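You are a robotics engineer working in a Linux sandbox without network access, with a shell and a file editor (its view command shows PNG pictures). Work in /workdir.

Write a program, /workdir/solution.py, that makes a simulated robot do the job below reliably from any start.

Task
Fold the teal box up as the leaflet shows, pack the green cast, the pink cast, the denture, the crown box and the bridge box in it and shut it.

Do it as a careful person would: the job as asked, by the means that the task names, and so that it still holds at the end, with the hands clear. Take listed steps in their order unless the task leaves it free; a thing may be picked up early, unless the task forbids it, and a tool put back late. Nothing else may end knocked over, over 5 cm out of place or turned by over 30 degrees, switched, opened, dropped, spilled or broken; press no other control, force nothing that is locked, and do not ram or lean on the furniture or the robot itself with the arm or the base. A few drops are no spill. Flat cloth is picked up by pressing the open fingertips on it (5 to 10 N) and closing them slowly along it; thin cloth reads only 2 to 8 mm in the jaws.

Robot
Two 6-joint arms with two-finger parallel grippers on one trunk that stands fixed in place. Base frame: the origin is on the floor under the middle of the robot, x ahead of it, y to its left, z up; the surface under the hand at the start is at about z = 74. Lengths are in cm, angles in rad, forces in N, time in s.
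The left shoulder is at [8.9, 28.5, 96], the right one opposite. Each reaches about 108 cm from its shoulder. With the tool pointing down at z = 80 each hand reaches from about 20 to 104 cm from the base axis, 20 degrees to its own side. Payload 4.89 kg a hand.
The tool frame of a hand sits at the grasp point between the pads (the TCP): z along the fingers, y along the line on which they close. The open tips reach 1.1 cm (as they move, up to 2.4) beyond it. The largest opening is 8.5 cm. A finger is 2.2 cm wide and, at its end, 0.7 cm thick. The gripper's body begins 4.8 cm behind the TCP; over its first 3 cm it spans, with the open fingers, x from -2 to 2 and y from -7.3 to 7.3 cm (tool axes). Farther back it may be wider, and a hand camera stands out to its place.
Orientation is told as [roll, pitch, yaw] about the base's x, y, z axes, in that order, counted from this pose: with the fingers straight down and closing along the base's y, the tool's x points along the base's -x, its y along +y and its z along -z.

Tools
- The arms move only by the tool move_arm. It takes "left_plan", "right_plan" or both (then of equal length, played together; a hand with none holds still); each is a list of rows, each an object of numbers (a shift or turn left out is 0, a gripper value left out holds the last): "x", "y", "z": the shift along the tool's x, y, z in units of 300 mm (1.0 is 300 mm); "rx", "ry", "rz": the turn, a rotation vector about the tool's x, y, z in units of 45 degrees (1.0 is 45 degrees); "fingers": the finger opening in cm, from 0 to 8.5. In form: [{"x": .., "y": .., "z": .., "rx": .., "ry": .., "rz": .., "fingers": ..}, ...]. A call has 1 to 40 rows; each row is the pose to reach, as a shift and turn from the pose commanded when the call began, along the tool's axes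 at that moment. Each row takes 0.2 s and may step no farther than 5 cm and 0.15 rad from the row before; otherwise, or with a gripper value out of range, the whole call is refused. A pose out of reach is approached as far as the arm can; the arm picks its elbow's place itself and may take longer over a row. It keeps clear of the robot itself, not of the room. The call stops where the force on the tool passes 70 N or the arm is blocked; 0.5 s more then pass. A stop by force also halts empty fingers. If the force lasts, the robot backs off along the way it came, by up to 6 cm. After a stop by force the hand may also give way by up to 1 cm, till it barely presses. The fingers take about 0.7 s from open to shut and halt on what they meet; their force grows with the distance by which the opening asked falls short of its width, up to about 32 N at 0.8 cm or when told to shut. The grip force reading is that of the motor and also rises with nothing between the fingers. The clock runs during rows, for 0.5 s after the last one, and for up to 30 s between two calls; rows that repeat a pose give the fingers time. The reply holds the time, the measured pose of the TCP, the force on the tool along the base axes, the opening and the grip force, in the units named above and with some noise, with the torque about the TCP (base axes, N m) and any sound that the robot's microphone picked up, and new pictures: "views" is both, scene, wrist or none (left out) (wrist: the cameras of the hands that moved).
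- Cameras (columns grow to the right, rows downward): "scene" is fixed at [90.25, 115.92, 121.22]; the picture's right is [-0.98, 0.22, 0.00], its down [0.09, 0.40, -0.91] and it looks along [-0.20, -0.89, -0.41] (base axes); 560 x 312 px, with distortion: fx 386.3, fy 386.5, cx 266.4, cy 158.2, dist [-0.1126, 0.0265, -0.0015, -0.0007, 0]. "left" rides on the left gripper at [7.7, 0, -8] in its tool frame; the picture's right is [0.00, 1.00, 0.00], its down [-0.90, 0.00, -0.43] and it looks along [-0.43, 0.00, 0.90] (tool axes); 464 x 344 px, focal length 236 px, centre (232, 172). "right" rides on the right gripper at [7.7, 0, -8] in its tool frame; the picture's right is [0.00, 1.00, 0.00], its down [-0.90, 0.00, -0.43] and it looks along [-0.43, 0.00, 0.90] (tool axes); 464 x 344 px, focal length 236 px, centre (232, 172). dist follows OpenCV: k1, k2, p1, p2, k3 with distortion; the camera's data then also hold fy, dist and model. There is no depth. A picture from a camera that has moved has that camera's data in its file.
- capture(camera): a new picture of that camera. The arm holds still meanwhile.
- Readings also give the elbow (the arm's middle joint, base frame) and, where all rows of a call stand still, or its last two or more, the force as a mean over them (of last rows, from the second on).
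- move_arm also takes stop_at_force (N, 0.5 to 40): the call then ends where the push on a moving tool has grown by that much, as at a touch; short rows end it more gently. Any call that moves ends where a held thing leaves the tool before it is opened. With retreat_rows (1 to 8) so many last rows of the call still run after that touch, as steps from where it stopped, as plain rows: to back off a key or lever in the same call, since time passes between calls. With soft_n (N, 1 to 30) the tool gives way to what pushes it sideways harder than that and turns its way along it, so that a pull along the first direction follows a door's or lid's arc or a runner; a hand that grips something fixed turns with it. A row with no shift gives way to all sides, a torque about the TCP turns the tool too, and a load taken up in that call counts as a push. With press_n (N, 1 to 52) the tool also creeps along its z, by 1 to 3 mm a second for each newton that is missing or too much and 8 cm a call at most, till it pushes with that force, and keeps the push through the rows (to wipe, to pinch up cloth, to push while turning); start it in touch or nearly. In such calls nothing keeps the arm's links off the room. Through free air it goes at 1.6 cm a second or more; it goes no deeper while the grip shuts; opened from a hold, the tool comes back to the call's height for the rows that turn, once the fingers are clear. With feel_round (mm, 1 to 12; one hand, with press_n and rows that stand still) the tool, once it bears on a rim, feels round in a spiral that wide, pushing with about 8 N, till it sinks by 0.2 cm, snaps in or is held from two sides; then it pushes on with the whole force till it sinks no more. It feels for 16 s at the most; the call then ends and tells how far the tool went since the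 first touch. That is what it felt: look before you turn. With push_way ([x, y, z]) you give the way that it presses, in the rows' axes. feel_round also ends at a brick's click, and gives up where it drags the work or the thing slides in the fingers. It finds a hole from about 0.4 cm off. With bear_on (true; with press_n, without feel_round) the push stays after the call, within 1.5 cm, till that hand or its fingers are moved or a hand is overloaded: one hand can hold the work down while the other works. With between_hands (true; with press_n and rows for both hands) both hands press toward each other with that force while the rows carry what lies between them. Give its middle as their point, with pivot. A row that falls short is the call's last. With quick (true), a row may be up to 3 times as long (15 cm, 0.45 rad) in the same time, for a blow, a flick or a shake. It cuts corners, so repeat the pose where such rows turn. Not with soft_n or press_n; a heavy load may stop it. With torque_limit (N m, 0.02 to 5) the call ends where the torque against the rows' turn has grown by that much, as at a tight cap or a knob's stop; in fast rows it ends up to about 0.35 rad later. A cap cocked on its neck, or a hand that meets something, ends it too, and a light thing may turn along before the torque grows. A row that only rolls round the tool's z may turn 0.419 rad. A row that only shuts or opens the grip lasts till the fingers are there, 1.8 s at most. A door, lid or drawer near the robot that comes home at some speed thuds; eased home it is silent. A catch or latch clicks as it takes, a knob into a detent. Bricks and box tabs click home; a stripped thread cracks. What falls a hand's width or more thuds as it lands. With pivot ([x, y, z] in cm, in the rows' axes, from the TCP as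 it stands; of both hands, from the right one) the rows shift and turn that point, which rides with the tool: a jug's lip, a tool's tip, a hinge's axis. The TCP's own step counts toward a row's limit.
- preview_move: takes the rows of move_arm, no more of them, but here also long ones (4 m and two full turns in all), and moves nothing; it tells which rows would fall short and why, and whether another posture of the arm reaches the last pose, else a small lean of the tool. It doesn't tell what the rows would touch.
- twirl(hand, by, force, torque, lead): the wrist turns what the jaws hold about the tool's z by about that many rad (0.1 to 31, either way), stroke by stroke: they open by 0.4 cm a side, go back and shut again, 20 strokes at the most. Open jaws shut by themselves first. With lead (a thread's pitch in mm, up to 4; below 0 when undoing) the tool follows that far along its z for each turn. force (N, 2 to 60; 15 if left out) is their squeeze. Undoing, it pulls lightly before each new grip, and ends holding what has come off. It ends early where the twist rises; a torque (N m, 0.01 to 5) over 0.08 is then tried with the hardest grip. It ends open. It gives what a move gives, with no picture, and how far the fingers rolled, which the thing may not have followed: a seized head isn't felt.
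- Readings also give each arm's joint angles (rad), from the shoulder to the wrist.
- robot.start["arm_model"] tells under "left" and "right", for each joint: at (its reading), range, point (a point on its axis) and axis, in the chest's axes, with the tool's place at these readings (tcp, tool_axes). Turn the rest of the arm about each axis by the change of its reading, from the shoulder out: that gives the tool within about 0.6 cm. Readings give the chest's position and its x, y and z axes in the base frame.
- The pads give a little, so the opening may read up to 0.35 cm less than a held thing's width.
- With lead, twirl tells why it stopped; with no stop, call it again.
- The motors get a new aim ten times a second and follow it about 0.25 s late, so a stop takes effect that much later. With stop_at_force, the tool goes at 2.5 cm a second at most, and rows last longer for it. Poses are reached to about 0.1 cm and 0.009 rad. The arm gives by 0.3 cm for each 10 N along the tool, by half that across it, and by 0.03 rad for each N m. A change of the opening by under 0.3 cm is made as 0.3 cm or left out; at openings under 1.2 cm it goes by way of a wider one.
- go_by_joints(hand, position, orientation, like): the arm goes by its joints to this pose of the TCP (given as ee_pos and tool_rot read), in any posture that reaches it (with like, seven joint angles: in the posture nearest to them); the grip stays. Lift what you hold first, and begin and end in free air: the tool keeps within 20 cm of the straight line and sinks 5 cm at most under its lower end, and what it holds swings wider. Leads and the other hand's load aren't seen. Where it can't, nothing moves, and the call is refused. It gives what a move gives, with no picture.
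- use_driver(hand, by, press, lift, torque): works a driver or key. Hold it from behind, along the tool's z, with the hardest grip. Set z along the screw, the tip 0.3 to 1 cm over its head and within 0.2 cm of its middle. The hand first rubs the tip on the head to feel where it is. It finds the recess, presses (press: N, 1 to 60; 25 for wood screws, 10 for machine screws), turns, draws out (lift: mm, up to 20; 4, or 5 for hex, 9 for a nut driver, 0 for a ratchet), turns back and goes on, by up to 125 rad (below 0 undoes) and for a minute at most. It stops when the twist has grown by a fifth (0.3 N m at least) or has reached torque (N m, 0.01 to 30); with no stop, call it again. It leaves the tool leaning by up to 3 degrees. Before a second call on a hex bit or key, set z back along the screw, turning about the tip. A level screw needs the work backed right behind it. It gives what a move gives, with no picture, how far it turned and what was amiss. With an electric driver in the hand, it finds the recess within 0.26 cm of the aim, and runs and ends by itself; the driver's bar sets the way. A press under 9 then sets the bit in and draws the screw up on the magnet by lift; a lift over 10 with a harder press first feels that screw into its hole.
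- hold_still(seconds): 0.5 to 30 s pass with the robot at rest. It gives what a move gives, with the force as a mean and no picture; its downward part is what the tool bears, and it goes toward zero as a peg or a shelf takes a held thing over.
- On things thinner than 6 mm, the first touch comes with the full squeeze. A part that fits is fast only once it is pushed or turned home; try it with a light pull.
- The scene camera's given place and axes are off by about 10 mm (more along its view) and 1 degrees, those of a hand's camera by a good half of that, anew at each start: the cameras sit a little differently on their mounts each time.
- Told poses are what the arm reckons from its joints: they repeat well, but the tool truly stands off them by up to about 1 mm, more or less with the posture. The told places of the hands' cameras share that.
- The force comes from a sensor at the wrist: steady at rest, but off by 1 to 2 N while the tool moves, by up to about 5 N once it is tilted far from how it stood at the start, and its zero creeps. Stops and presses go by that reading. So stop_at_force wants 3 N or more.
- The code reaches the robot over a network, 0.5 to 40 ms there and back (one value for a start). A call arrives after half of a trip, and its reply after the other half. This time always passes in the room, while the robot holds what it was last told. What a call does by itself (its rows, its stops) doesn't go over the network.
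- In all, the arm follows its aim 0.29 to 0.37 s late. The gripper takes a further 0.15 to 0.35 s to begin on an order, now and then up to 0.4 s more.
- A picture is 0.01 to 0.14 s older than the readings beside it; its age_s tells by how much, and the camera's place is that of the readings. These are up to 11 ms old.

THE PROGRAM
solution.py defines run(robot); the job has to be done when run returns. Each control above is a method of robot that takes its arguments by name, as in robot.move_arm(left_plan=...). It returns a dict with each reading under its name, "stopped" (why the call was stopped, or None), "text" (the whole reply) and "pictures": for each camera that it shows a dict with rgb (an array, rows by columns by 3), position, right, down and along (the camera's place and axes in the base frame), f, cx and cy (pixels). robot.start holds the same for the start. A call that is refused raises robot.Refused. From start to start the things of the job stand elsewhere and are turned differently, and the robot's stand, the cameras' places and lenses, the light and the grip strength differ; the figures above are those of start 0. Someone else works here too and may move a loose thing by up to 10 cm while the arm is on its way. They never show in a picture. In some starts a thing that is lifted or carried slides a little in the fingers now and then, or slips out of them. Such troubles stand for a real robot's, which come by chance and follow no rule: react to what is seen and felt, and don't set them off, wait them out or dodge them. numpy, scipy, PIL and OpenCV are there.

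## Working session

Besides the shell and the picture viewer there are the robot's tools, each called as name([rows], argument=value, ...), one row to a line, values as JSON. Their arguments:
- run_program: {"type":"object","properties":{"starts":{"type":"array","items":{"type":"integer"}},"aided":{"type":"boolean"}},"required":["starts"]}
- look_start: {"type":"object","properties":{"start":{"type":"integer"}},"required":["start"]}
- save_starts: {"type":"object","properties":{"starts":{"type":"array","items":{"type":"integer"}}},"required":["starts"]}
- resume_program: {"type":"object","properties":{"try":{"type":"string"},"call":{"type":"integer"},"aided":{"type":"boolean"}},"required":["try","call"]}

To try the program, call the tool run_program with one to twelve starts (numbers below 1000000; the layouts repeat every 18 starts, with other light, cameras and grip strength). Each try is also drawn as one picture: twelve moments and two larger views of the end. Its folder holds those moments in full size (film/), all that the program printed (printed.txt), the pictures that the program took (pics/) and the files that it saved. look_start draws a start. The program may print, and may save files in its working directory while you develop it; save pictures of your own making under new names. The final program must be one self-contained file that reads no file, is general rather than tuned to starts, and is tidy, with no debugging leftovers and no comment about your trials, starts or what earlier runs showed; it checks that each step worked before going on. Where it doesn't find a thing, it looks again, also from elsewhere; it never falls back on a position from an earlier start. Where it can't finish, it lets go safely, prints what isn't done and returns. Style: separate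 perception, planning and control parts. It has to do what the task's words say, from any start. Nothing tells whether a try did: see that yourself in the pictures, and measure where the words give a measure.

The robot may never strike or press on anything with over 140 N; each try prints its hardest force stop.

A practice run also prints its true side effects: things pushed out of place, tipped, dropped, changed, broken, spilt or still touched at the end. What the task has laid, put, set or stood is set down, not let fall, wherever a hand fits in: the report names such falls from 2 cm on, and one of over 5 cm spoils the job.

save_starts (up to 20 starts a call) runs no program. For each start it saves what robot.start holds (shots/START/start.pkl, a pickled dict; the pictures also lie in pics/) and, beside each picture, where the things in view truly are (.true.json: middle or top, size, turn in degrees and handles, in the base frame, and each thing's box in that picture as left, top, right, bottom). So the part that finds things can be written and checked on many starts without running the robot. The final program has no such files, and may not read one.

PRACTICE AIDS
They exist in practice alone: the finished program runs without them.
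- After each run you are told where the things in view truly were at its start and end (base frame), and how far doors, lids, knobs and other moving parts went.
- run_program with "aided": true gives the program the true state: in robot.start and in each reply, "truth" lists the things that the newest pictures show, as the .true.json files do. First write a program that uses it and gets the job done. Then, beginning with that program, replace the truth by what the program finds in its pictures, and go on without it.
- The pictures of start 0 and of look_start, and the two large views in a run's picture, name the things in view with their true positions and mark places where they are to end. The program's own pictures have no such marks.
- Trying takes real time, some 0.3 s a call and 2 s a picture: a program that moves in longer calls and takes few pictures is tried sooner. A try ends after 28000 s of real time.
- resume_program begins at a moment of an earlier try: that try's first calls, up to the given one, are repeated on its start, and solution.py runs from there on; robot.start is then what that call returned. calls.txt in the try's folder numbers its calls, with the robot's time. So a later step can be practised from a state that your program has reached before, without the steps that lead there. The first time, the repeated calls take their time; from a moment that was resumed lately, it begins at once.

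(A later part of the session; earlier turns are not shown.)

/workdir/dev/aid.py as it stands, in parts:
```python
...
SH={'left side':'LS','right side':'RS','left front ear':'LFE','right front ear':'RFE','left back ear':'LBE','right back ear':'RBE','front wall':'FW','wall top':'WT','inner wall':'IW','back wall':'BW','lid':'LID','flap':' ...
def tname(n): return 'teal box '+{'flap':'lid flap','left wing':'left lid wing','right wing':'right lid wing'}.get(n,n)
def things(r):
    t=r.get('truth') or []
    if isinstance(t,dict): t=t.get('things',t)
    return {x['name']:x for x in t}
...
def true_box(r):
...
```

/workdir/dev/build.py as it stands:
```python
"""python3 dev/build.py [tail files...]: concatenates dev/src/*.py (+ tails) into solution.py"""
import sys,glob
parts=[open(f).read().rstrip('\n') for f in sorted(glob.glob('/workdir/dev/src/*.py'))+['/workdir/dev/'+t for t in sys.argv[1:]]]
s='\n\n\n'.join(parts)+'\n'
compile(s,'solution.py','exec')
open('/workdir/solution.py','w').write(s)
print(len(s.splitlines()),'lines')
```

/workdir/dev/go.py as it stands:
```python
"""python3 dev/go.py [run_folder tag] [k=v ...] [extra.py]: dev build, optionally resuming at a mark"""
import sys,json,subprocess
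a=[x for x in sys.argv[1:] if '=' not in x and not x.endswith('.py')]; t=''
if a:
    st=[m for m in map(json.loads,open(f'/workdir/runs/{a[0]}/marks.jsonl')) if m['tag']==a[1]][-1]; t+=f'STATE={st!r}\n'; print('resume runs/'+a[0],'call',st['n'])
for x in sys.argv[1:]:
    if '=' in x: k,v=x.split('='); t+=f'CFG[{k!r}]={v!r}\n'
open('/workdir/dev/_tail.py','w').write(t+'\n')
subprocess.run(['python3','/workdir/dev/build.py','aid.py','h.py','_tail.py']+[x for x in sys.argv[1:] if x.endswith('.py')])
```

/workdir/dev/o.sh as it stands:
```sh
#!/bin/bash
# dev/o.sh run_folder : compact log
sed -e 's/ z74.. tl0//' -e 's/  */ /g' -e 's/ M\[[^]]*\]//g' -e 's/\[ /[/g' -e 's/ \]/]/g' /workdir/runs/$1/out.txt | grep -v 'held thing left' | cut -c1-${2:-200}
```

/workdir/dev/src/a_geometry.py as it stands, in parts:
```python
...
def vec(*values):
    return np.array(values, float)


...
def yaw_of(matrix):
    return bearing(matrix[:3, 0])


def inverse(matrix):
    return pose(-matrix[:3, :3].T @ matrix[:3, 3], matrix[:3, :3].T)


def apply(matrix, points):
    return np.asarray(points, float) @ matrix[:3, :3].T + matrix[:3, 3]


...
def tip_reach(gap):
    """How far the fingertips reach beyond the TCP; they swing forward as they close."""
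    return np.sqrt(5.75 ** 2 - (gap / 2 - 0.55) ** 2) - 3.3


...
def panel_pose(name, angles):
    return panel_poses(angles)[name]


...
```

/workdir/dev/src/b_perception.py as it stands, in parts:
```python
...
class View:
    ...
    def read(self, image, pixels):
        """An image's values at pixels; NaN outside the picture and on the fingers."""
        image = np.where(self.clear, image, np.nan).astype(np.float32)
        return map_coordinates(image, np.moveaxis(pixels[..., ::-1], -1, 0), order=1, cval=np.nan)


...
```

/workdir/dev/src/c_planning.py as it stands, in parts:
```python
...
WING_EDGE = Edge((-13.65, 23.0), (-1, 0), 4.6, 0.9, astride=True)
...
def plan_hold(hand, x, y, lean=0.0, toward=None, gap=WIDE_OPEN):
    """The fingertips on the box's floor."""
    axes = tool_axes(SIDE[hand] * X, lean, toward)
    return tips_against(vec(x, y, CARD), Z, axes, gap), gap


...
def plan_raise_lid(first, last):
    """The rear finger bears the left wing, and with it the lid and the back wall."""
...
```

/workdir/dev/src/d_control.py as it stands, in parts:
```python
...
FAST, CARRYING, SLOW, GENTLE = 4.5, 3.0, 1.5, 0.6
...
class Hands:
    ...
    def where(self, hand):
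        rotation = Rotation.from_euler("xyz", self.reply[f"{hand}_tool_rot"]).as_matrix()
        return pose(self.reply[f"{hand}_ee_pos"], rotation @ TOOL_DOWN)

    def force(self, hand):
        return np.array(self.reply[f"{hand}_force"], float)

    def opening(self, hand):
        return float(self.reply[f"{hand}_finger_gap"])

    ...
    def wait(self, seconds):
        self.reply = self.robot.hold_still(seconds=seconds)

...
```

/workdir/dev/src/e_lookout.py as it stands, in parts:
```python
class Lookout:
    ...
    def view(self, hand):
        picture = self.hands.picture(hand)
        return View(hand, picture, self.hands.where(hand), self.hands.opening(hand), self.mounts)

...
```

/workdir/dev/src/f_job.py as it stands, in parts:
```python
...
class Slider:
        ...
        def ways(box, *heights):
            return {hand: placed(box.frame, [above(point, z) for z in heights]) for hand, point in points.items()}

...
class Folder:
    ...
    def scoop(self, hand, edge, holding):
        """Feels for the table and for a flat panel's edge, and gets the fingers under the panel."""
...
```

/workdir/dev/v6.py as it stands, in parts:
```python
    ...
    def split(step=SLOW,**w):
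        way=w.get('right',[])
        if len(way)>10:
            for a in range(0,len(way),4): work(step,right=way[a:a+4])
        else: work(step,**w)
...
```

```bash
cd /workdir && cat dev/src/e_lookout.py dev/src/g_run.py
```

```text
class Lookout:
    """Points the hands' cameras and keeps what they have shown."""

    def __init__(self, hands):
        self.hands = hands
        self.mounts = {hand: np.zeros(6) for hand in SIDE}
        self.sightings = []
        self.box = self.bench = None
        self.things = {}

    def view(self, hand):
        picture = self.hands.picture(hand)
        return View(hand, picture, self.hands.where(hand), self.hands.opening(hand), self.mounts)

    def give_room(self, hand):
        """Takes the other hand out of this one's way."""
        other = OTHER[hand]
        if np.linalg.norm((self.hands.aim[other] - plan_rest(other))[:3, 3]) > 3:
            self.hands.travel(other, plan_rest(other), WIDE_OPEN)

    def views_from(self, hand, tools):
        self.give_room(hand)
        views = []
        for tool in tools:
            self.hands.follow({hand: plan_travel(hand, self.hands.aim[hand], tool, WIDE_OPEN)})
            views.append(self.view(hand))
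        return views

    def others(self, name):
        return [thing for thing in self.things.values() if thing.name != name]

    # ---- The scene as a whole ----

    def survey(self):
        """Finds the blank, the table, the leaflet and the things, and how the cameras sit."""
        views = []
        for aside in (0, -1, 1):
            for hand in ("right", "left"):
                views += self.views_from(hand, plan_scan(hand, aside))
            blank = find_blank(views)
            if blank is None:
                continue
            for hand in SIDE:
                views += self.views_from(hand, plan_blank_views(hand, blank))
            self.box = find_blank(views) or blank
            self.calibrate(views)
            self.bench = Bench(find_table(views, self.box), find_leaflet(views, self.box))
            if self.bench.leaflet is not None:
                break
        if self.box is None:
            raise Failure("the teal blank was not found")
        for name in KINDS:
            if not self.spot(name, views, afresh=True):
                self.search(name)

    def calibrate(self, views):
        self.sightings.append((fit_box(views, self.box), views))
        self.box = calibrate(self.mounts, self.sightings)[-1]

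    # ---- The things ----

    def spot(self, name, views, afresh=False):
        """Looks for a thing, unless afresh only where no other one is known; tells whether it was there."""
        known = raised_shapes(self.box) + [thing.corners for thing in self.others(name)
                                           if is_inside(thing, self.box) or not afresh]
        for thing in find_things(views, name, TABLE, known):
            in_reach = min(stretch(hand, thing.place) for hand in SIDE) < TILTED_REACH + 12
            if thing.misfit < 0.75 and in_reach and clearance(self.bench.top, thing.place) < 2:
                if lies_on(thing, self.box):
                    thing = min(find_things(views, name, TABLE + CARD, known) or [thing],
                                key=lambda other: np.linalg.norm(other.place - thing.place))
                self.things[name] = thing
                return True
        return False

    def has_gone(self, name, hand):
        """Whether a thing on the table is missing between a hand's open fingers."""
        thing = self.things[name]
        return not lies_on(thing, self.box) and share_seen(self.view(hand), thing) < 0.1

    def search(self, name, afresh=True):
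        """Looks round where a thing was last, and then all over the table; what it was mistaken for is sought anew."""
        if name in self.things:
            place = self.things[name].place
            hand = hand_for(place)
            lean = np.interp(stretch(hand, place), (70, 105), (0, 30))
            for distance, twist in ((42, 0), (36, 70), (36, -70)):
                if self.spot(name, self.views_from(hand, [plan_view(hand, place, distance, twist, lean)])):
                    return
        for aside in (-1, 1, 0):
            for hand in ("right", "left"):
                if self.spot(name, self.views_from(hand, plan_scan(hand, aside)), afresh):
                    for other in self.others(name):
                        if np.linalg.norm(other.place - self.things[name].place) < 2.5:
                            del self.things[other.name]
                            self.search(other.name, afresh=False)
                    return
        raise Failure(f"the {name} was not found")

    # ---- The box ----

    def follow_blank(self, hands, expected):
        views = [self.view(hand) for hand in hands]
        self.box = fit_box(views, search_box(views, expected, 12, 30))

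    def standby(self, hand):
        return placed(self.box.frame, [plan_standby(hand, 20 < self.box.lid_slope < 110)])[0]

    def go_to_standby(self):
        for hand in SIDE:
            self.hands.travel(hand, *self.standby(hand))

    def look_at_box(self, ranges):
        """Both cameras look at the box from their standby, and from elsewhere if it isn't there."""
        for _ in range(3):
            views = [self.view(hand) for hand in SIDE]
            before, self.box = self.box, locate_box(views, self.box, ranges)
            if mismatch(views, self.box) > POOR_MATCH:
                views = [view for hand in SIDE for view in self.views_from(hand, plan_blank_views(hand, before))]
                self.box = locate_box(views, before, ranges)
            elif is_near(self.box.frame, before.frame):
                return
            self.go_to_standby()
        raise Failure("the box was not found")

    def find_box_again(self):
        self.go_to_standby()
        self.look_at_box(LEANING if self.box.angles else {})

    def has_box_stayed(self, view):
        return mismatch([view], self.box) < POOR_MATCH

    def look_into_box(self, hand):
        """Sees where the things in the box lie, and looks for those that aren't there."""
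        def look():
            self.give_room(hand)
            self.hands.travel(hand, plan_inside_view(self.hands.aim[hand], self.box), WIDE_OPEN)
            return self.view(hand)

        names = [name for name, thing in self.things.items() if is_inside(thing, self.box)]
        view, before = look(), self.box
        if not self.has_box_stayed(view):
            self.find_box_again()
            for name in names:
                self.things[name] = self.things[name].moved(self.box.frame @ inverse(before.frame))
            view = look()
        for name in names:
            if not self.spot(name, [view]):
                self.search(name)
def run(robot):
    job = Job(robot)
    to_do = {"making room": job.make_room, "folding the box": job.folder.fold, "packing": job.pack,
             "shutting the box": job.folder.shut}
    try:
        for name, step in list(to_do.items()):
            step()
            del to_do[name]
        print("The box is folded, packed and shut.")
    except (Failure, robot.Refused, ValueError) as trouble:
        print(f"Stopped: {trouble}.")
        print(f"Not done: {', '.join(to_do)}. Not packed: {', '.join(job.unpacked()) or 'nothing'}.")
        job.stop_safely()
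```

```bash
cd /workdir && python3 dev/go.py verbose=1 last=wings
```

```text
2483 lines
```

run_program(starts=[406,190,226,244], aided=true)

```text
start 406: the program ran to its end; ended at 849 s after 395 calls; force stops 0; side effects: none; picture: runs/078_start406/film.png
truly, at the start (base frame, cm): teal box middle [76.0, 34.3, 74.1], turned -15.0 degrees; green cast middle [106.1, 68.1, 75.3], turned 134.0 degrees; teal box inside top [76.0, 34.5, 74.3], turned -15.0 degrees; pink cast middle [107.3, 48.9, 75.3], turned -176.0 degrees; denture middle [67.4, -4.4, 75.0], turned -79.0 degrees; crown box middle [46.0, 8.7, 75.1], turned 37.0 degrees; bridge box middle [53.0, 3.4, 75.1], turned 97.0 degrees; teal box left side middle [64.0, 37.5, 74.1], turned to 0.0 degrees (shut 90.0, open 0.0); teal box left back ear middle [66.7, 47.9, 74.1], turned to 0.0 degrees (shut 90.0, open 0.0); teal box left front ear middle [61.3, 27.1, 74.1], turned to -0.0 degrees (shut 90.0, open 0.0); teal box inner wall middle [71.6, 17.8, 74.1], turned to -0.0 degrees (shut 90.0, open 0.0); teal box left lid wing middle [70.6, 58.1, 74.1], turned to 0.0 degrees (shut 90.0, open 0.0); teal box wall top middle [72.4, 20.8, 74.1], turned to -0.0 degrees (shut 90.0, open 0.0); teal box front wall middle [73.2, 23.7, 74.1], turned to -0.0 degrees (shut 90.0, open 0.0); teal box back wall middle [78.8, 44.9, 74.1], turned to -0.0 degrees (shut 90.0, open 0.0); teal box lid middle [81.4, 54.9, 74.1], turned to -0.0 degrees (shut 90.0, open 0.0)
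truly, at the end (base frame, cm): teal box middle [53.5, 12.9, 74.2], turned -64.0 degrees; green cast middle [63.9, -11.2, 75.3], turned 50.0 degrees; teal box inside top [53.6, 13.0, 74.3], turned -64.0 degrees; pink cast middle [53.0, -13.8, 75.3], turned -81.0 degrees; teal box right side middle [57.6, 4.2, 76.9], turned to 90.2 degrees (shut 90.0, open 0.0); teal box left side middle [49.3, 21.6, 76.9], turned to 90.0 degrees (shut 90.0, open 0.0); teal box right back ear middle [63.6, 10.3, 76.9], turned to 86.1 degrees (shut 90.0, open 0.0); teal box left back ear middle [57.8, 22.4, 76.9], turned to 86.7 degrees (shut 90.0, open 0.0); teal box wall top middle [46.4, 9.5, 79.6], turned to 90.8 degrees (shut 90.0, open 0.0); teal box inner wall middle [46.7, 9.7, 76.9], turned to 88.4 degrees (shut 90.0, open 0.0); teal box front wall middle [46.1, 9.4, 76.9], turned to 89.5 degrees (shut 90.0, open 0.0); teal box back wall middle [63.3, 17.6, 74.2], turned to 0.1 degrees (shut 90.0, open 0.0); teal box right lid wing middle [77.9, 12.0, 74.2], turned to -0.0 degrees (shut 90.0, open 0.0); teal box left lid wing middle [68.1, 32.5, 74.2], turned to 0.5 degrees (shut 90.0, open 0.0); teal box lid middle [72.7, 22.1, 74.2], turned to -0.2 degrees (shut 90.0, open 0.0); leaflet middle [95.4, 11.2, 87.3], turned -131.0 degrees
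truly, parts that move: teal box left side turns from 90 (shut) to 0 (open) degrees: 0 at the start, 0 to 156.1 on the way, 90 at the end; teal box left back ear turns from 90 (shut) to 0 (open) degrees: 0 at the start, -62.6 to 148.9 on the way, 86.7 at the end; teal box left front ear turns from 90 (shut) to 0 (open) degrees: -0 at the start, -62.7 to 144 on the way, 89.6 at the end; teal box inner wall turns from 90 (shut) to 0 (open) degrees: -0 at the start, -0 to 108.8 on the way, 88.4 at the end; teal box left lid wing turns from 90 (shut) to 0 (open) degrees: 0 at the start, 0 to 7.5 on the way, 0.5 at the end; teal box wall top turns from 90 (shut) to 0 (open) degrees: -0 at the start, -0 to 98.5 on the way, 90.8 at the end; teal box front wall turns from 90 (shut) to 0 (open) degrees: -0 at the start, -0 to 90.8 on the way, 89.5 at the end; teal box back wall turns from 90 (shut) to 0 (open) degrees: -0 at the start, -0 to 1.4 on the way, 0.1 at the end

start 190: the program ran to its end; ended at 841 s after 394 calls; force stops 0; side effects: none; picture: runs/078_start190/film.png
truly, at the start (base frame, cm): teal box middle [76.0, 34.3, 74.1], turned -15.0 degrees; green cast middle [106.1, 68.1, 75.3], turned 134.0 degrees; teal box inside top [76.0, 34.5, 74.3], turned -15.0 degrees; pink cast middle [107.3, 48.9, 75.3], turned -176.0 degrees; denture middle [67.4, -4.4, 75.0], turned -79.0 degrees; crown box middle [46.0, 8.7, 75.1], turned 37.0 degrees; bridge box middle [53.0, 3.4, 75.1], turned 97.0 degrees; teal box left side middle [64.0, 37.5, 74.1], turned to 0.0 degrees (shut 90.0, open 0.0); teal box left back ear middle [66.7, 47.9, 74.1], turned to 0.0 degrees (shut 90.0, open 0.0); teal box left front ear middle [61.3, 27.1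, 74.1], turned to -0.0 degrees (shut 90.0, open 0.0); teal box inner wall middle [71.6, 17.8, 74.1], turned to -0.0 degrees (shut 90.0, open 0.0); teal box left lid wing middle [70.6, 58.1, 74.1], turned to 0.0 degrees (shut 90.0, open 0.0); teal box wall top middle [72.4, 20.8, 74.1], turned to -0.0 degrees (shut 90.0, open 0.0); teal box back wall middle [78.8, 44.9, 74.1], turned to -0.0 degrees (shut 90.0, open 0.0); teal box front wall middle [73.2, 23.7, 74.1], turned to -0.0 degrees (shut 90.0, open 0.0)
truly, at the end (base frame, cm): teal box middle [53.4, 13.0, 74.2], turned -63.0 degrees; green cast middle [63.9, -11.1, 75.3], turned 49.0 degrees; teal box inside top [53.5, 13.0, 74.3], turned -63.0 degrees; pink cast middle [53.1, -13.8, 75.3], turned -81.0 degrees; teal box left side middle [49.0, 21.5, 76.9], turned to 90.1 degrees (shut 90.0, open 0.0); teal box right side middle [57.8, 4.4, 76.9], turned to 90.3 degrees (shut 90.0, open 0.0); teal box right back ear middle [63.6, 10.6, 76.9], turned to 86.6 degrees (shut 90.0, open 0.0); teal box left back ear middle [57.4, 22.6, 76.9], turned to 86.9 degrees (shut 90.0, open 0.0); teal box wall top middle [46.4, 9.4, 79.6], turned to 91.5 degrees (shut 90.0, open 0.0); teal box inner wall middle [46.7, 9.6, 76.9], turned to 87.8 degrees (shut 90.0, open 0.0); teal box front wall middle [46.1, 9.2, 76.9], turned to 89.5 degrees (shut 90.0, open 0.0); teal box back wall middle [63.1, 17.9, 74.2], turned to 0.1 degrees (shut 90.0, open 0.0); teal box right lid wing middle [77.8, 12.8, 74.2], turned to 0.2 degrees (shut 90.0, open 0.0); teal box left lid wing middle [67.5, 32.9, 74.2], turned to 0.2 degrees (shut 90.0, open 0.0); teal box lid middle [72.4, 22.7, 74.2], turned to -0.1 degrees (shut 90.0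, open 0.0); leaflet middle [95.1, 11.6, 87.3], turned -132.0 degrees
truly, parts that move: teal box left side turns from 90 (shut) to 0 (open) degrees: 0 at the start, 0 to 156.7 on the way, 90.1 at the end; teal box left back ear turns from 90 (shut) to 0 (open) degrees: 0 at the start, -64.4 to 148.9 on the way, 86.9 at the end; teal box left front ear turns from 90 (shut) to 0 (open) degrees: -0 at the start, -64.4 to 145.1 on the way, 89.6 at the end; teal box inner wall turns from 90 (shut) to 0 (open) degrees: -0 at the start, -0 to 109 on the way, 87.8 at the end; teal box left lid wing turns from 90 (shut) to 0 (open) degrees: 0 at the start, 0 to 7.2 on the way, 0.2 at the end; teal box wall top turns from 90 (shut) to 0 (open) degrees: -0 at the start, -0 to 98.5 on the way, 91.5 at the end; teal box back wall turns from 90 (shut) to 0 (open) degrees: -0 at the start, -0.1 to 1.5 on the way, 0.1 at the end; teal box front wall turns from 90 (shut) to 0 (open) degrees: -0 at the start, -0 to 90.8 on the way, 89.5 at the end

start 226: the program ran to its end; ended at 654 s after 315 calls; force stops 0; side effects: none; picture: runs/078_start226/film.png
truly, at the start (base frame, cm): teal box middle [76.0, 34.3, 74.1], turned -15.0 degrees; green cast middle [106.1, 68.1, 75.3], turned 134.0 degrees; teal box inside top [76.0, 34.5, 74.3], turned -15.0 degrees; pink cast middle [107.3, 48.9, 75.3], turned -176.0 degrees; denture middle [67.4, -4.4, 75.0], turned -79.0 degrees; crown box middle [46.0, 8.7, 75.1], turned 37.0 degrees; bridge box middle [53.0, 3.4, 75.1], turned 97.0 degrees; teal box left back ear middle [66.7, 47.9, 74.1], turned to 0.0 degrees (shut 90.0, open 0.0); teal box left side middle [64.0, 37.5, 74.1], turned to 0.0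 degrees (shut 90.0, open 0.0); teal box left lid wing middle [70.6, 58.1, 74.1], turned to 0.0 degrees (shut 90.0, open 0.0); teal box left front ear middle [61.3, 27.1, 74.1], turned to -0.0 degrees (shut 90.0, open 0.0); teal box inner wall middle [71.6, 17.8, 74.1], turned to -0.0 degrees (shut 90.0, open 0.0); teal box back wall middle [78.8, 44.9, 74.1], turned to -0.0 degrees (shut 90.0, open 0.0); teal box wall top middle [72.4, 20.8, 74.1], turned to -0.0 degrees (shut 90.0, open 0.0); teal box lid middle [81.4, 54.9, 74.1], turned to -0.0 degrees (shut 90.0, open 0.0); teal box front wall middle [73.2, 23.7, 74.1], turned to -0.0 degrees (shut 90.0, open 0.0)
truly, at the end (base frame, cm): teal box middle [52.9, 13.0, 74.1], turned -60.0 degrees; green cast middle [63.8, -11.2, 75.3], turned 49.0 degrees; teal box inside top [53.0, 13.1, 74.3], turned -60.0 degrees; pink cast middle [52.9, -13.7, 75.3], turned -81.0 degrees; denture middle [73.1, -21.1, 75.0], turned 120.0 degrees; crown box middle [84.0, -20.0, 75.1], turned -60.0 degrees; bridge box middle [72.3, -31.9, 75.1], turned 30.0 degrees; teal box right lid wing middle [73.7, 12.6, 83.6], turned to 48.4 degrees (shut 90.0, open 0.0); teal box left lid wing middle [63.3, 30.9, 83.7], turned to 52.9 degrees (shut 90.0, open 0.0); teal box right side middle [57.6, 4.6, 76.9], turned to 90.0 degrees (shut 90.0, open 0.0); teal box left side middle [48.1, 21.4, 76.9], turned to 90.0 degrees (shut 90.0, open 0.0); teal box right back ear middle [63.2, 11.1, 76.9], turned to 86.2 degrees (shut 90.0, open 0.0); teal box left back ear middle [56.5, 22.8, 76.9], turned to 86.5 degrees (shut 90.0, open 0.0); teal box wall top middle [46.1, 9.1, 79.6], turned to 92.7 degrees (shut 90.0, open 0.0); teal box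 lid middle [69.1, 22.2, 82.1], turned to -0.1 degrees (shut 90.0, open 0.0); teal box inner wall middle [46.4, 9.3, 76.9], turned to 86.5 degrees (shut 90.0, open 0.0)
truly, parts that move: teal box left back ear turns from 90 (shut) to 0 (open) degrees: 0 at the start, -65.3 to 148.4 on the way, 86.5 at the end; teal box left side turns from 90 (shut) to 0 (open) degrees: 0 at the start, 0 to 156.9 on the way, 90 at the end; teal box left lid wing turns from 90 (shut) to 0 (open) degrees: 0 at the start, 0 to 119.6 on the way, 52.9 at the end; teal box left front ear turns from 90 (shut) to 0 (open) degrees: -0 at the start, -65.3 to 144.4 on the way, 89.6 at the end; teal box inner wall turns from 90 (shut) to 0 (open) degrees: -0 at the start, -0 to 108.6 on the way, 86.5 at the end; teal box back wall turns from 90 (shut) to 0 (open) degrees: -0 at the start, -0 to 89.6 on the way, 37.3 at the end; teal box wall top turns from 90 (shut) to 0 (open) degrees: -0 at the start, -0 to 98.4 on the way, 92.7 at the end; teal box lid turns from 90 (shut) to 0 (open) degrees: -0 at the start, -0.1 to 7.6 on the way, -0.1 at the end

start 244: the program ran to its end; ended at 699 s after 342 calls; force stops 0; side effects: none; picture: runs/078_start244/film.png
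truly, at the start (base frame, cm): teal box middle [76.0, 34.3, 74.1], turned -15.0 degrees; green cast middle [106.1, 68.1, 75.3], turned 134.0 degrees; teal box inside top [76.0, 34.5, 74.3], turned -15.0 degrees; pink cast middle [107.3, 48.9, 75.3], turned -176.0 degrees; denture middle [67.4, -4.4, 75.0], turned -79.0 degrees; crown box middle [46.0, 8.7, 75.1], turned 37.0 degrees; bridge box middle [53.0, 3.4, 75.1], turned 97.0 degrees; teal box left side middle [64.0, 37.5, 74.1], turned to 0.0 degrees (shut 90.0, open 0.0); teal box left back ear middle [66.7, 47.9, 74.1], turned to 0.0 degrees (shut 90.0, open 0.0); teal box left front ear middle [61.3, 27.1, 74.1], turned to -0.0 degrees (shut 90.0, open 0.0); teal box inner wall middle [71.6, 17.8, 74.1], turned to -0.0 degrees (shut 90.0, open 0.0); teal box wall top middle [72.4, 20.8, 74.1], turned to -0.0 degrees (shut 90.0, open 0.0); teal box left lid wing middle [70.6, 58.1, 74.1], turned to 0.0 degrees (shut 90.0, open 0.0); teal box front wall middle [73.2, 23.7, 74.1], turned to -0.0 degrees (shut 90.0, open 0.0); teal box back wall middle [78.8, 44.9, 74.1], turned to -0.0 degrees (shut 90.0, open 0.0); leaflet middle [94.4, 12.5, 87.3], turned -135.0 degrees
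truly, at the end (base frame, cm): teal box middle [52.8, 12.0, 74.1], turned -59.0 degrees; green cast middle [63.8, -11.2, 75.3], turned 50.0 degrees; teal box inside top [52.9, 12.1, 74.3], turned -59.0 degrees; pink cast middle [53.0, -13.9, 75.3], turned -81.0 degrees; teal box left lid wing middle [61.9, 29.7, 84.1], turned to 49.3 degrees (shut 90.0, open 0.0); teal box right lid wing middle [72.7, 11.5, 84.1], turned to 47.5 degrees (shut 90.0, open 0.0); teal box right side middle [57.7, 3.7, 76.9], turned to 90.2 degrees (shut 90.0, open 0.0); teal box left side middle [47.9, 20.3, 76.9], turned to 90.2 degrees (shut 90.0, open 0.0); teal box right back ear middle [63.1, 10.4, 76.9], turned to 85.7 degrees (shut 90.0, open 0.0); teal box left back ear middle [56.3, 21.9, 76.9], turned to 85.8 degrees (shut 90.0, open 0.0); teal box wall top middle [46.0, 8.0, 79.6], turned to 91.3 degrees (shut 90.0, open 0.0); teal box lid middle [68.1, 21.1, 82.8], turned to 18.1 degrees (shut 90.0, open 0.0); teal box lid flap middle [73.7, 24.4, 90.4], turned to 0.0 degrees (shut 90.0, open 0.0); teal box inner wall middle [46.4, 8.2, 76.9], turned to 88.0 degrees (shut 90.0, open 0.0); teal box front wall middle [45.8, 7.8, 76.9], turned to 89.5 degrees (shut 90.0, open 0.0); teal box back wall middle [61.8, 17.4, 75.6], turned to 31.3 degrees (shut 90.0, open 0.0)
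truly, parts that move: teal box left side turns from 90 (shut) to 0 (open) degrees: 0 at the start, 0 to 156.7 on the way, 90.2 at the end; teal box left back ear turns from 90 (shut) to 0 (open) degrees: 0 at the start, -64.7 to 147.2 on the way, 85.8 at the end; teal box left front ear turns from 90 (shut) to 0 (open) degrees: -0 at the start, -64.8 to 145.1 on the way, 89.6 at the end; teal box inner wall turns from 90 (shut) to 0 (open) degrees: -0 at the start, -0 to 108.9 on the way, 88 at the end; teal box wall top turns from 90 (shut) to 0 (open) degrees: -0 at the start, -0 to 98.5 on the way, 91.3 at the end; teal box left lid wing turns from 90 (shut) to 0 (open) degrees: 0 at the start, 0 to 118.3 on the way, 49.3 at the end; teal box front wall turns from 90 (shut) to 0 (open) degrees: -0 at the start, -0 to 90.8 on the way, 89.5 at the end; teal box back wall turns from 90 (shut) to 0 (open) degrees: -0 at the start, -0.1 to 70.3 on the way, 31.3 at the end
```

```bash
cd /workdir && for s in 406 190 226 244; do echo == $s; dev/o.sh 078_start$s 230 | sed -n '/MARK backears/,$p' | sed -e 's/LS=90 RS=90 LFE=90 RFE=90 LBE=8. RBE=8. FW=[0-9]* WT=[0-9]* IW=[0-9]*//g' | head -17; done; dev/o.sh 078_start406 230 | grep -E "look|calib|mounts" | cut -c1-120
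```

```text
== 406
[291 t=577] ==== MARK backears 11:59:55
[297] w t=590 box 0.03,0.05,-0.1 |l [-15.55 22.9 -0.02] F[0.2 -0.5 0.6] g4.64 | RS=90 LFE=90 RFE=90 RBE=86 FW=90 WT=91 IW=88
[298] w t=591 box 0.09,0.09,-0.5 |l [-15.02 22.91 -0.04] F[-5.1 1.5 0.1] g4.61 | RS=90 LFE=90 RFE=90 RBE=86 FW=90 WT=91 IW=88
[299] w t=594 box 0.18,0.18,-1.1 |l [-14.61 23.18 0.63] F[-1.2 -0.8 0.9] g4.64 | RS=90 LFE=90 RFE=90 RBE=86 FW=90 WT=91 IW=88
[300] w t=601 box 0.18,0.19,-1.1 |l [-13.25 5.4 14.05] F[-1.2 -0. 0.7] g4.64 | RS=90 LFE=90 RFE=90 LBE=87 RBE=86 FW=90 WT=91 IW=88
[301] w t=605 box 0.18,0.19,-1.1 |l [-11.66 8.49 15.33] F[-0.6 -0.8 0.5] g0.00 | RS=90 LFE=90 RFE=90 LBE=87 RBE=86 FW=90 WT=91 IW=88
[302] w t=611 box 0.18,0.20,-1.0 |l [-8.04 6.41 15.34] F[-0.1 -0.3 0.3] g0.00 | LS=90 RS=90 LFE=90 RFE=90 RBE=86 FW=90 WT=91 IW=88
[303] w t=614 box 0.18,0.20,-1.0 |l [-10.78 6.67 15.33] F[-0.2 -1. 0.4] g0.00 | LS=90 RS=90 LFE=90 RFE=90 RBE=86 FW=90 WT=91 IW=88
[308] w t=627 box 0.18,0.20,-0.9 |r [8.3 6.3 15.26] F[0. -1.2 -1.7] g0.00 | LS=90 RS=90 LFE=90 RFE=90 LBE=87 RBE=86 WT=91 IW=88
[309] w t=631 box 0.18,0.20,-0.9 |r [10.75 6.73 15.24] F[-0.4 0.1 -2.2] g0.00 | LS=90 RS=90 LFE=90 RFE=90 LBE=87 RBE=86 WT=91 IW=88
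[310] w t=635 box 0.16,0.20,-1.0 |r [16.98 2.05 23.89] F[-0.1 -0. -0.2] g8.53 | LS=90 RS=90 LFE=90 LBE=87 RBE=86 FW=90 WT=91 IW=88
[311] w t=639 box 0.18,0.21,-1.0 |l [-10.82 15.71 13.51] F[0.2 -1.4 1.] g2.99 | LS=90 RS=90 RFE=90 LBE=87 RBE=86
[312] w t=640 box 0.18,0.20,-0.9 |l [-12.69 17.61 19.92] F[0.3 -0.5 0.7] g2.99 | LS=90 RS=90 RFE=90 LBE=87 RBE=86 WT=91
[317 t=644] look box 52.8,13.0,-61.5 err 0.00,0.01,-0.1 | true  | seen LW=-6 RW=-2
[323] w t=658 box -0.01,-0.00,0.0 |l [-15.55 22.85 -0.03] F[-0. -0.9 2.7] g4.64 | RS=90 LFE=90 RFE=90 RBE=86 FW=90 WT=91 IW=88
[324] w t=659 box 0.06,0.07,-0.3 |l [-15.05 22.95 -0.05] F[-6.8 0.8 2.] g4.61 | RS=90 LFE=90 RFE=90 RBE=86 FW=90 WT=91 IW=88
[325] w t=663 box 0.13,0.13,-0.9 |l [-14.82 23.21 0.57] F[-3.5 0.5 -0.3] g4.64 | RS=90 LFE=90 RFE=90 RBE=86 FW=90 WT=91 IW=88 BW=1 LW=8
== 190
[290 t=572] ==== MARK backears 11:59:55
[296] w t=584 box 0.03,0.02,-0.2 |l [-15.61 22.83 -0.03] F[-2.7 0.6 4.2] g4.64 | RS=90 LFE=90 RFE=90 RBE=87 FW=90 WT=92 IW=88
[297] w t=585 box 0.08,0.04,-0.4 |l [-14.95 22.91 -0.04] F[-7. 1.3 4.2] g4.61 | RS=90 LFE=90 RFE=90 RBE=87 FW=90 WT=92 IW=88
[298] w t=589 box 0.16,0.12,-0.9 |l [-14.75 23.27 0.56] F[-2.8 2.4 5.1] g4.64 | RS=90 LFE=90 RFE=90 RBE=87 FW=90 WT=92 IW=88 BW=1 LW=7
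[299] w t=595 box 0.16,0.14,-1.0 |l [-13.11 5.35 13.99] F[1.8 0.7 1.1] g4.61 | RS=90 LFE=90 RFE=90 LBE=87 RBE=87 FW=90 WT=92 IW=88
[300] w t=599 box 0.15,0.16,-1.0 |l [-11.52 8.5 15.25] F[1.2 0.9 1.3] g0.00 | RS=90 LFE=90 RFE=90 LBE=87 RBE=87 FW=90 WT=92 IW=88
[301] w t=605 box 0.15,0.16,-1.0 |l [-7.97 6.43 15.27] F[-1.9 0.1 -0.2] g0.00 | RS=90 LFE=90 RFE=90 LBE=87 RBE=87 FW=90 WT=92 IW=88
[302] w t=608 box 0.15,0.16,-1.0 |l [-10.7 6.66 15.27] F[0.6 0.3 0.8] g0.00 | RS=90 LFE=90 RFE=90 LBE=87 RBE=87 FW=90 WT=92 IW=88
[307] w t=621 box 0.15,0.16,-0.9 |r [8.32 6.31 15.3] F[1. -1.2 1.] g0.00 | LS=90 RS=90 LFE=90 RFE=90 LBE=87 RBE=87 WT=92 IW=88
[308] w t=625 box 0.15,0.16,-0.9 |r [10.71 6.68 15.24] F[-0.1 -1. 0.4] g0.00 | LS=90 RS=90 LFE=90 RFE=90 LBE=87 RBE=87 WT=92 IW=88
[309] w t=629 box 0.15,0.15,-1.0 |r [16.98 1.96 23.96] F[0.6 -0.6 -0.2] g8.53 | LS=90 RS=90 LFE=90 LBE=87 RBE=87 FW=90 WT=92 IW=88
[310] w t=633 box 0.15,0.18,-1.0 |l [-10.71 15.72 13.37] F[1.9 0.1 1.] g2.99 | LS=90 RS=90 RFE=90 LBE=87 RBE=87
[311] w t=634 box 0.15,0.16,-1.0 |l [-12.67 17.62 19.85] F[1.4 0.8 0.2] g2.99 | LS=90 RS=90 RFE=90 LBE=87 RBE=87 WT=92
[316 t=638] look box 52.9,13.0,-60.9 err -0.05,0.05,0.2 | true  | seen LW=-2 RW=-6
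[322] w t=651 box 0.06,-0.05,-0.3 |l [-15.57 22.85 -0.02] F[-3. -0.2 4.] g4.64 | RS=90 LFE=90 RFE=90 RBE=87 FW=90 WT=92 IW=88
[323] w t=652 box 0.06,-0.03,-0.3 |l [-15.03 22.84 -0.01] F[-8.7 -0.4 7.6] g4.68 | RS=90 LFE=90 RFE=90 RBE=87 FW=90 WT=92 IW=88
[324] w t=656 box 0.14,0.05,-0.8 |l [-14.85 23.26 0.58] F[-3.4 2.1 5.4] g4.68 | RS=90 LFE=90 RFE=90 RBE=87 FW=90 WT=92 IW=88 BW=2 LW=7
== 226
[289 t=585] ==== MARK backears 12:00:13
[295] w t=598 box -0.04,0.04,-0.1 |l [-15.56 22.88 -0.02] F[-0.6 0.4 2.7] g4.61 | RS=90 LFE=90 RFE=90 RBE=86 FW=90 WT=93 IW=86
[296] w t=600 box -0.03,0.07,-0.3 |l [-15.07 22.86 -0.03] F[-7.9 1.8 5.3] g4.61 | RS=90 LFE=90 RFE=90 RBE=86 FW=90 WT=93 IW=86
[297] w t=603 box 0.05,0.11,-0.6 |l [-14.95 23.22 0.57] F[-5.4 1.3 1.] g4.61 | RS=90 LFE=90 RFE=90 RBE=86 FW=90 WT=93 IW=86 BW=1 LW=8
[298] w t=610 box 0.21,0.25,-1.8 |l [-13.21 5.34 13.98] F[0.2 0.5 -1.] g4.61 | RS=90 LFE=90 RFE=90 RBE=90 FW=90 WT=93 IW=86 BW=89 LW=4
[299] w t=614 box 0.19,0.25,-1.7 |l [-11.6 8.55 15.31] F[-0.9 0.7 2.1] g0.29 | RS=90 LFE=90 RFE=90 RBE=90 FW=90 WT=93 IW=86 BW=90 LW=2
[300] w t=620 box -0.04,0.30,-0.4 |l [-7.77 6.35 15.28] F[6.3 0.2 1.5] g0.31 | RS=90 RFE=90 RBE=89 FW=90 WT=93 IW=86 BW=86 LID=5 LW=120
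[301] w t=624 box 0.02,0.36,-0.8 |l [-10.85 6.67 15.3] F[-4.3 -0.2 1.] g0.31 | RS=90 RFE=90 RBE=89 FW=90 WT=93 IW=86 BW=87 LID=4 LW=51
[306] w t=637 box -0.22,-0.27,-2.0 |r [8.49 6.29 15.26] F[6.2 0.6 1.] g0.29 | LS=90 RS=90 LBE=89 RBE=89 BW=82 LID=8 LW=53 RW=110
[307] w t=641 box 0.01,-0.28,-1.5 |r [10.77 6.7 15.28] F[1.8 1. 1.2] g0.29 | LS=90 RS=90 LBE=89 RBE=89 BW=82 LID=8 LW=52 RW=48
[308] w t=645 box 0.02,-0.30,-1.7 |r [17.01 1.99 23.91] F[-0.1 1.2 -0.3] g8.47 | LS=90 LFE=90 LBE=89 WT=93 BW=82 LID=8 LW=52 RW=48
[309] w t=649 box 0.22,-0.09,0.2 |l [-10.76 15.68 13.53] F[-0.3 -0.4 -0.4] g3.00 | LS=90 RS=90 LBE=87 RBE=87 BW=45 LID=1 LW=52 RW=48
[310] w t=650 box 0.24,-0.06,0.1 |l [-12.65 17.58 19.96] F[0.4 0.3 -1.1] g3.00 | RS=90 RFE=90 LBE=86 RBE=86 BW=37 LW=53 RW=48
[315 t=654] look box 52.9,13.0,-60.4 err 0.06,0.07,-0.1 | true  BW=37 LW=53 RW=48 | seen BW=36 LID=3 LW=53 RW=53
[315 t=654] ==== MARK wings 12:01:52
== 244
[290 t=565] ==== MARK backears 11:59:38
[296] w t=578 box -0.03,-0.13,-0.1 |l [-15.55 22.92 0.02] F[-4. -1. 6.4] g4.64 | RS=90 LFE=90 RFE=90 RBE=86 FW=90 WT=91 IW=88
[297] w t=579 box 0.02,-0.07,-0.6 |l [-14.98 22.93 -0.01] F[-8.4 0.5 6.5] g4.64 | RS=90 LFE=90 RFE=90 RBE=86 FW=90 WT=91 IW=88
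[298] w t=582 box 0.11,0.02,-1.1 |l [-14.76 23.31 0.57] F[-5.7 1.2 3.1] g4.64 | RS=90 LFE=90 RFE=90 RBE=86 FW=90 WT=91 IW=88 BW=1 LW=7
[299] w t=589 box 0.11,0.02,-1.1 |l [-13.21 5.34 13.89] F[-0.7 0.8 -0.8] g4.61 | RS=90 LFE=90 RFE=90 LBE=86 RBE=86 FW=90 WT=91 IW=88
[300] w t=592 box 0.10,0.02,-1.1 |l [-11.6 8.45 15.17] F[-1. 0.6 -0.9] g0.00 | RS=90 LFE=90 RFE=90 LBE=86 RBE=86 FW=90 WT=91 IW=88
[301] w t=598 box 0.11,0.04,-1.2 |l [-8.05 6.39 15.21] F[0.4 -0.3 0.4] g0.00 | RS=90 LFE=90 RFE=90 LBE=86 RBE=86 FW=90 WT=91 IW=88
[302] w t=602 box 0.11,0.04,-1.2 |l [-10.77 6.62 15.17] F[-0.2 0.2 -0.5] g0.00 | RS=90 LFE=90 RFE=90 LBE=86 RBE=86 FW=90 WT=91 IW=88
[307] w t=615 box 0.11,0.04,-1.1 |r [8.36 6.29 15.28] F[-0.3 -0.5 0.7] g0.00 | LS=90 RS=90 LFE=90 RFE=90 LBE=86 RBE=86 WT=91 IW=88
[308] w t=619 box 0.11,0.04,-1.1 |r [10.72 6.68 15.3] F[-0.1 -0. 0.4] g0.00 | LS=90 RS=90 LFE=90 RFE=90 LBE=86 RBE=86 WT=91 IW=88
[309] w t=622 box 0.10,0.04,-1.1 |r [17.06 2.03 23.91] F[1.2 -0.2 0.3] g8.51 | LS=90 RS=90 LFE=90 LBE=86 RBE=86 FW=90 WT=91 IW=88
[310] w t=626 box 0.10,0.05,-1.1 |l [-10.77 15.75 13.34] F[-0.4 0.1 -0.5] g3.01 | LS=90 RS=90 RFE=90 LBE=86 RBE=86
[311] w t=627 box 0.11,0.04,-1.1 |l [-12.62 17.61 19.83] F[-0.6 0.5 -0.8] g3.01 | LS=90 RS=90 RFE=90 LBE=86 RBE=86 WT=91
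[316 t=631] look box 52.8,13.1,-61.1 err 0.03,0.17,0.2 | true  | seen BW=-1 LID=1 LW=-2 RW=-4
[322] w t=645 box -0.02,-0.15,-0.1 |l [-15.57 22.86 -0.02] F[-3. 0.3 4.] g4.61 | RS=90 LFE=90 RFE=90 RBE=86 FW=90 WT=91 IW=88
[323] w t=646 box 0.06,-0.10,-0.5 |l [-15. 22.91 0.] F[-8. 0.3 4.1] g4.61 | RS=90 LFE=90 RFE=90 RBE=86 FW=90 WT=91 IW=88
[324] w t=650 box 0.11,-0.01,-1.2 |l [-14.77 23.29 0.6] F[-7.1 2.3 2.5] g4.64 | RS=90 LFE=90 RFE=90 RBE=86 FW=90 WT=91 IW=88 BW=1 LW=8
[23 t=40] calib box 76.0,34.3,-14.8 err -0.08,-0.03,0.0 | true | seen 
 mounts [0.05 -0.41 -1.11 0.08 -0.05 0.38] [0.63 0.4 0.7 0.22 0.04 0.85]
[160 t=304] look box 52.2,13.0,-59.9 err 0.04,-0.05,-0.1 | true | seen 
[162 t=304] calib box 52.2,13.0,-59.9 err -0.01,-0.05,0.0 | true | seen 
 mounts [0.15 -0.06 -1.12 0.39 -0.15 0.36] [0.55 0.52 0.76 0.3 0.12 0.82]
[178 t=342] look box 52.2,13.1,-59.8 err -0.03,-0.09,-0.1 | true RS=92 RFE=-37 RBE=-37 | seen RS=93
[194 t=378] look box 52.4,13.0,-60.0 err -0.03,-0.06,-0.1 | true LS=91 RS=92 LFE=-34 RFE=-37 LBE=-34 RBE=-37 | seen LS=9
[207 t=406] look box 52.4,13.0,-60.1 err -0.03,-0.09,-0.1 | true LS=91 RS=84 LFE=-34 RFE=83 LBE=-34 RBE=-37 | seen RS=86
[220 t=436] look box 52.4,13.0,-60.2 err -0.03,-0.06,-0.1 | true LS=84 RS=84 LFE=83 RFE=83 LBE=-34 RBE=-37 | seen LS=85 
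[236 t=470] look box 52.5,13.1,-60.0 err -0.05,-0.04,-0.1 | true LS=84 RS=84 LFE=83 RFE=83 LBE=-34 RBE=-37 FW=44 WT=1 IW
[265 t=521] look box 52.6,13.1,-60.5 err -0.02,-0.00,-0.0 | true LS=90 RS=90 LFE=90 RFE=90 LBE=-34 RBE=-37 FW=90 WT=91 I
[278 t=549] look box 52.6,13.1,-60.6 err -0.01,-0.00,0.1 | true LS=90 RS=90 LFE=90 RFE=90 LBE=-34 RBE=86 FW=90 WT=91 IW=
[291 t=577] look box 52.6,13.1,-60.7 err -0.03,-0.03,0.1 | true LS=90 RS=90 LFE=90 RFE=90 LBE=87 RBE=86 FW=90 WT=91 IW=8
[317 t=644] look box 52.8,13.0,-61.5 err 0.00,0.01,-0.1 | true LS=90 RS=90 LFE=90 RFE=90 LBE=87 RBE=86 FW=90 WT=91 IW=88
[343 t=713] look box 53.0,13.0,-62.4 err 0.01,0.01,-0.0 | true LS=90 RS=90 LFE=90 RFE=90 LBE=87 RBE=86 FW=90 WT=91 IW=88
[369 t=781] look box 53.3,13.0,-63.5 err -0.04,0.01,-0.0 | true LS=90 RS=90 LFE=90 RFE=90 LBE=87 RBE=86 FW=90 WT=91 IW=8
[395 t=849] look box 53.5,12.9,-64.4 err -0.04,0.02,-0.1 | true LS=90 RS=90 LFE=90 RFE=90 LBE=87 RBE=86 FW=90 WT=91 IW=8
 self.until(lambda: min(self.lookout.box.lid_slope, self.angle("left wing"), self.angle("right wing")) > 30,
```

```bash
cd /workdir && python3 - <<'E'
import glob,re
for d in sorted(glob.glob('runs/0[5-7]*')):
    try: t=open(d+'/out.txt').read()
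    except: continue
    if 'MARK backears' not in t: continue
    a=t.split('MARK backears')[0]; b=t.split('MARK backears')[1].split('MARK wings')[0]
    L=re.findall(r'look box ([\d.-]+),([\d.-]+),([\d.-]+)',a)
    n=len(re.findall(r'look box',b))
    s=int(d.split('start')[1])
    cnt=[len(re.findall(r'look box',t.split('MARK '+p)[1].split('MARK '+q)[0])) if 'MARK '+p in t else -1 for p,q in (('ready','sides'),('sides','ears'),('ears','raised'),('raised','front'),('front','backears'),('wings','flap'))]
    if n!=1 or cnt!=[2,2,1,1,2,1]: print(d,s%18,L[-1] if L else None,n,cnt)
    tot=globals().get('tot',0)+1
print(tot)
E
for d in runs/06[23]_* runs/077_*; do echo -n "$(basename $d | cut -d_ -f2):$(wc -l < $d/calls.txt) "; done
```

```text
runs/054_start102 12 ('53.7', '-0.0', '-52.2') 1 [2, 2, 1, 1, 2, 2]
runs/054_start113 5 ('54.7', '-0.2', '-56.4') 2 [2, 2, 1, 1, 2, 1]
runs/054_start116 8 ('55.6', '-0.9', '-55.5') 2 [2, 2, 1, 1, 2, 1]
runs/054_start117 9 ('52.4', '4.0', '-60.7') 1 [2, 2, 1, 1, 2, 3]
runs/057_start107 17 ('54.7', '-0.5', '-51.9') 2 [2, 2, 1, 1, 2, 1]
runs/057_start128 2 ('54.6', '4.3', '-50.8') 1 [2, 3, 1, 1, 2, 1]
runs/057_start132 6 ('54.4', '-0.3', '-54.8') 1 [2, 2, 1, 1, 2, 2]
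runs/058_start131 5 ('54.9', '-0.2', '-55.8') 1 [2, 2, 1, 1, 2, 2]
runs/061_start143 17 ('54.8', '-0.4', '-52.2') 2 [2, 2, 1, 1, 2, 1]
runs/078_start190 10 ('52.7', '13.1', '-60.0') 4 [2, 2, 1, 1, 2, -1]
runs/078_start226 10 ('52.8', '13.3', '-60.7') 1 [2, 2, 1, 1, 2, 0]
runs/078_start244 10 ('52.6', '13.1', '-60.0') 2 [2, 2, 1, 1, 2, 0]
runs/078_start406 10 ('52.6', '13.1', '-60.7') 4 [2, 2, 1, 1, 2, -1]
55
start152:416 start153:401 start154:463 start155:433 start156:449 start157:440 start158:379 start159:413 start160:382 start161:431 start162:382 start163:413 start164:451 start165:411 start166:412 start167:411 start168:443 start169:411 start170:422 start171:392 start172:46 start173:469 start174:403 start175:415 start400:419 start401:417 start402:479 start403:488 start404:420 start405:425 start406:398 start407:446 start408:419 start409:429 start410:408 start411:430 
```

```bash
cd /workdir
cat > dev/y1.py <<'E'
def rep2(job,tag):
    H=job.hands; box=job.lookout.box.frame; r=H.robot.last; T=things(r)
    A={n:T[tname(n)]['now'] for n in ('back wall','lid','left wing') if tname(n) in T}
    o=f'{tag:8s}'
    g=min(8.5,H.opening('left')); W=inverse(box)@H.where('left')
    tips=[apply(W,(-1.1,s*(g/2+.35),tip_reach(g))) for s in (1,-1)]; tips.sort(key=lambda t:t[1])
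    if 'teal box' in T:
        B=inverse(box)@true_box(r); o+=f' box {B[0,3]:.2f},{B[1,3]:.2f},{yaw_of(B):.2f}'
        for t in tips:
            e=apply(B@panel_pose('left wing',A),vec(-13.65,t[1],0)); o+=f' | tip in {t[0]+13.65:.2f} z {t[2]:.2f} edge in {e[0]+13.65:.2f} z {e[2]:.2f}'
    o+=f" F{np.round(box[:3,:3].T@H.force('left'),1)} R{np.round(box[:3,:3].T@H.force('right'),1)} "+' '.join(f'{SH[n]}={a:.1f}' for n,a in A.items())
    print(o)
def main(job,tag):
    F=job.folder; H=job.hands; L=job.lookout
    holding = plan_hold("right", 3.5, -0.5, 18, gap=6)
    old=F.work
    def work(step=SLOW,**ways):
        way=ways['left']; i=0
        while i<len(way):
            j=i+1
            while j<len(way) and np.allclose(way[j][0],way[i][0]): j+=1
            old(step,left=way[i:j]); L.view('left'); H.wait(.5); rep2(job,f'w{i}'); i=j
    F.work=work
    F.scoop('left',WING_EDGE,holding)
    F.work(left=plan_raise_lid(8,26))
E
python3 dev/go.py 078_start406 backears y1.py
```

```text
2509 lines
resume runs/078_start406 call 291
```

resume_program(try="078_start406", call=291, aided=true)

```text
start 406: the program ran to its end; ended at 616 s after 41 calls; force stops 0; side effects: case box is still touched; picture: runs/079_start406/film.png
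truly, at the start (base frame, cm): teal box middle [76.0, 34.3, 74.1], turned -15.0 degrees; green cast middle [106.1, 68.1, 75.3], turned 134.0 degrees; teal box inside top [76.0, 34.5, 74.3], turned -15.0 degrees; pink cast middle [107.3, 48.9, 75.3], turned -176.0 degrees; denture middle [67.4, -4.4, 75.0], turned -79.0 degrees; crown box middle [46.0, 8.7, 75.1], turned 37.0 degrees; bridge box middle [53.0, 3.4, 75.1], turned 97.0 degrees; teal box left side middle [64.0, 37.5, 74.1], turned to 0.0 degrees (shut 90.0, open 0.0); teal box left back ear middle [66.7, 47.9, 74.1], turned to 0.0 degrees (shut 90.0, open 0.0); teal box left front ear middle [61.3, 27.1, 74.1], turned to -0.0 degrees (shut 90.0, open 0.0); teal box inner wall middle [71.6, 17.8, 74.1], turned to -0.0 degrees (shut 90.0, open 0.0); teal box left lid wing middle [70.6, 58.1, 74.1], turned to 0.0 degrees (shut 90.0, open 0.0); teal box wall top middle [72.4, 20.8, 74.1], turned to -0.0 degrees (shut 90.0, open 0.0); teal box front wall middle [73.2, 23.7, 74.1], turned to -0.0 degrees (shut 90.0, open 0.0); teal box back wall middle [78.8, 44.9, 74.1], turned to -0.0 degrees (shut 90.0, open 0.0); teal box lid middle [81.4, 54.9, 74.1], turned to -0.0 degrees (shut 90.0, open 0.0)
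truly, at the end (base frame, cm): teal box middle [52.8, 13.0, 74.1], turned -62.0 degrees; green cast middle [63.9, -11.2, 75.3], turned 50.0 degrees; pink cast middle [53.0, -13.8, 75.3], turned -81.0 degrees; denture middle [73.0, -21.0, 75.0], turned 120.0 degrees; bridge box middle [72.0, -31.9, 75.1], turned 30.0 degrees; teal box right side middle [57.4, 4.6, 76.9], turned to 90.2 degrees (shut 90.0, open 0.0); teal box inner wall middle [46.3, 9.5, 76.9], turned to 88.4 degrees (shut 90.0, open 0.0); teal box left lid wing middle [66.5, 33.3, 74.2], turned to 0.3 degrees (shut 90.0, open 0.0); teal box front wall middle [45.6, 9.1, 76.9], turned to 89.5 degrees (shut 90.0, open 0.0); teal box right back ear middle [63.1, 11.0, 76.9], turned to 86.2 degrees (shut 90.0, open 0.0); teal box wall top middle [45.9, 9.3, 79.6], turned to 90.8 degrees (shut 90.0, open 0.0); teal box back wall middle [62.4, 18.3, 74.2], turned to 0.1 degrees (shut 90.0, open 0.0); teal box left back ear middle [56.7, 22.8, 76.9], turned to 86.7 degrees (shut 90.0, open 0.0); teal box left side middle [48.2, 21.5, 76.9], turned to 90.1 degrees (shut 90.0, open 0.0); teal box lid middle [71.6, 23.2, 74.2], turned to -0.1 degrees (shut 90.0, open 0.0); teal box lid flap middle [80.3, 28.0, 74.2], turned to 0.0 degrees (shut 90.0, open 0.0)
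truly, parts that move: teal box left side turns from 90 (shut) to 0 (open) degrees: 0 at the start, 0 to 156.1 on the way, 90.1 at the end; teal box left back ear turns from 90 (shut) to 0 (open) degrees: 0 at the start, -62.6 to 148.9 on the way, 86.7 at the end; teal box left front ear turns from 90 (shut) to 0 (open) degrees: -0 at the start, -62.7 to 144 on the way, 89.6 at the end; teal box inner wall turns from 90 (shut) to 0 (open) degrees: -0 at the start, -0 to 108.8 on the way, 88.4 at the end; teal box left lid wing turns from 90 (shut) to 0 (open) degrees: 0 at the start, 0 to 7.2 on the way, 0.3 at the end; teal box wall top turns from 90 (shut) to 0 (open) degrees: -0 at the start, -0 to 98.5 on the way, 90.8 at the end; teal box front wall turns from 90 (shut) to 0 (open) degrees: -0 at the start, -0 to 90.8 on the way, 89.5 at the end; teal box back wall turns from 90 (shut) to 0 (open) degrees: -0 at the start, -0 to 1.4 on the way, 0.1 at the end
```

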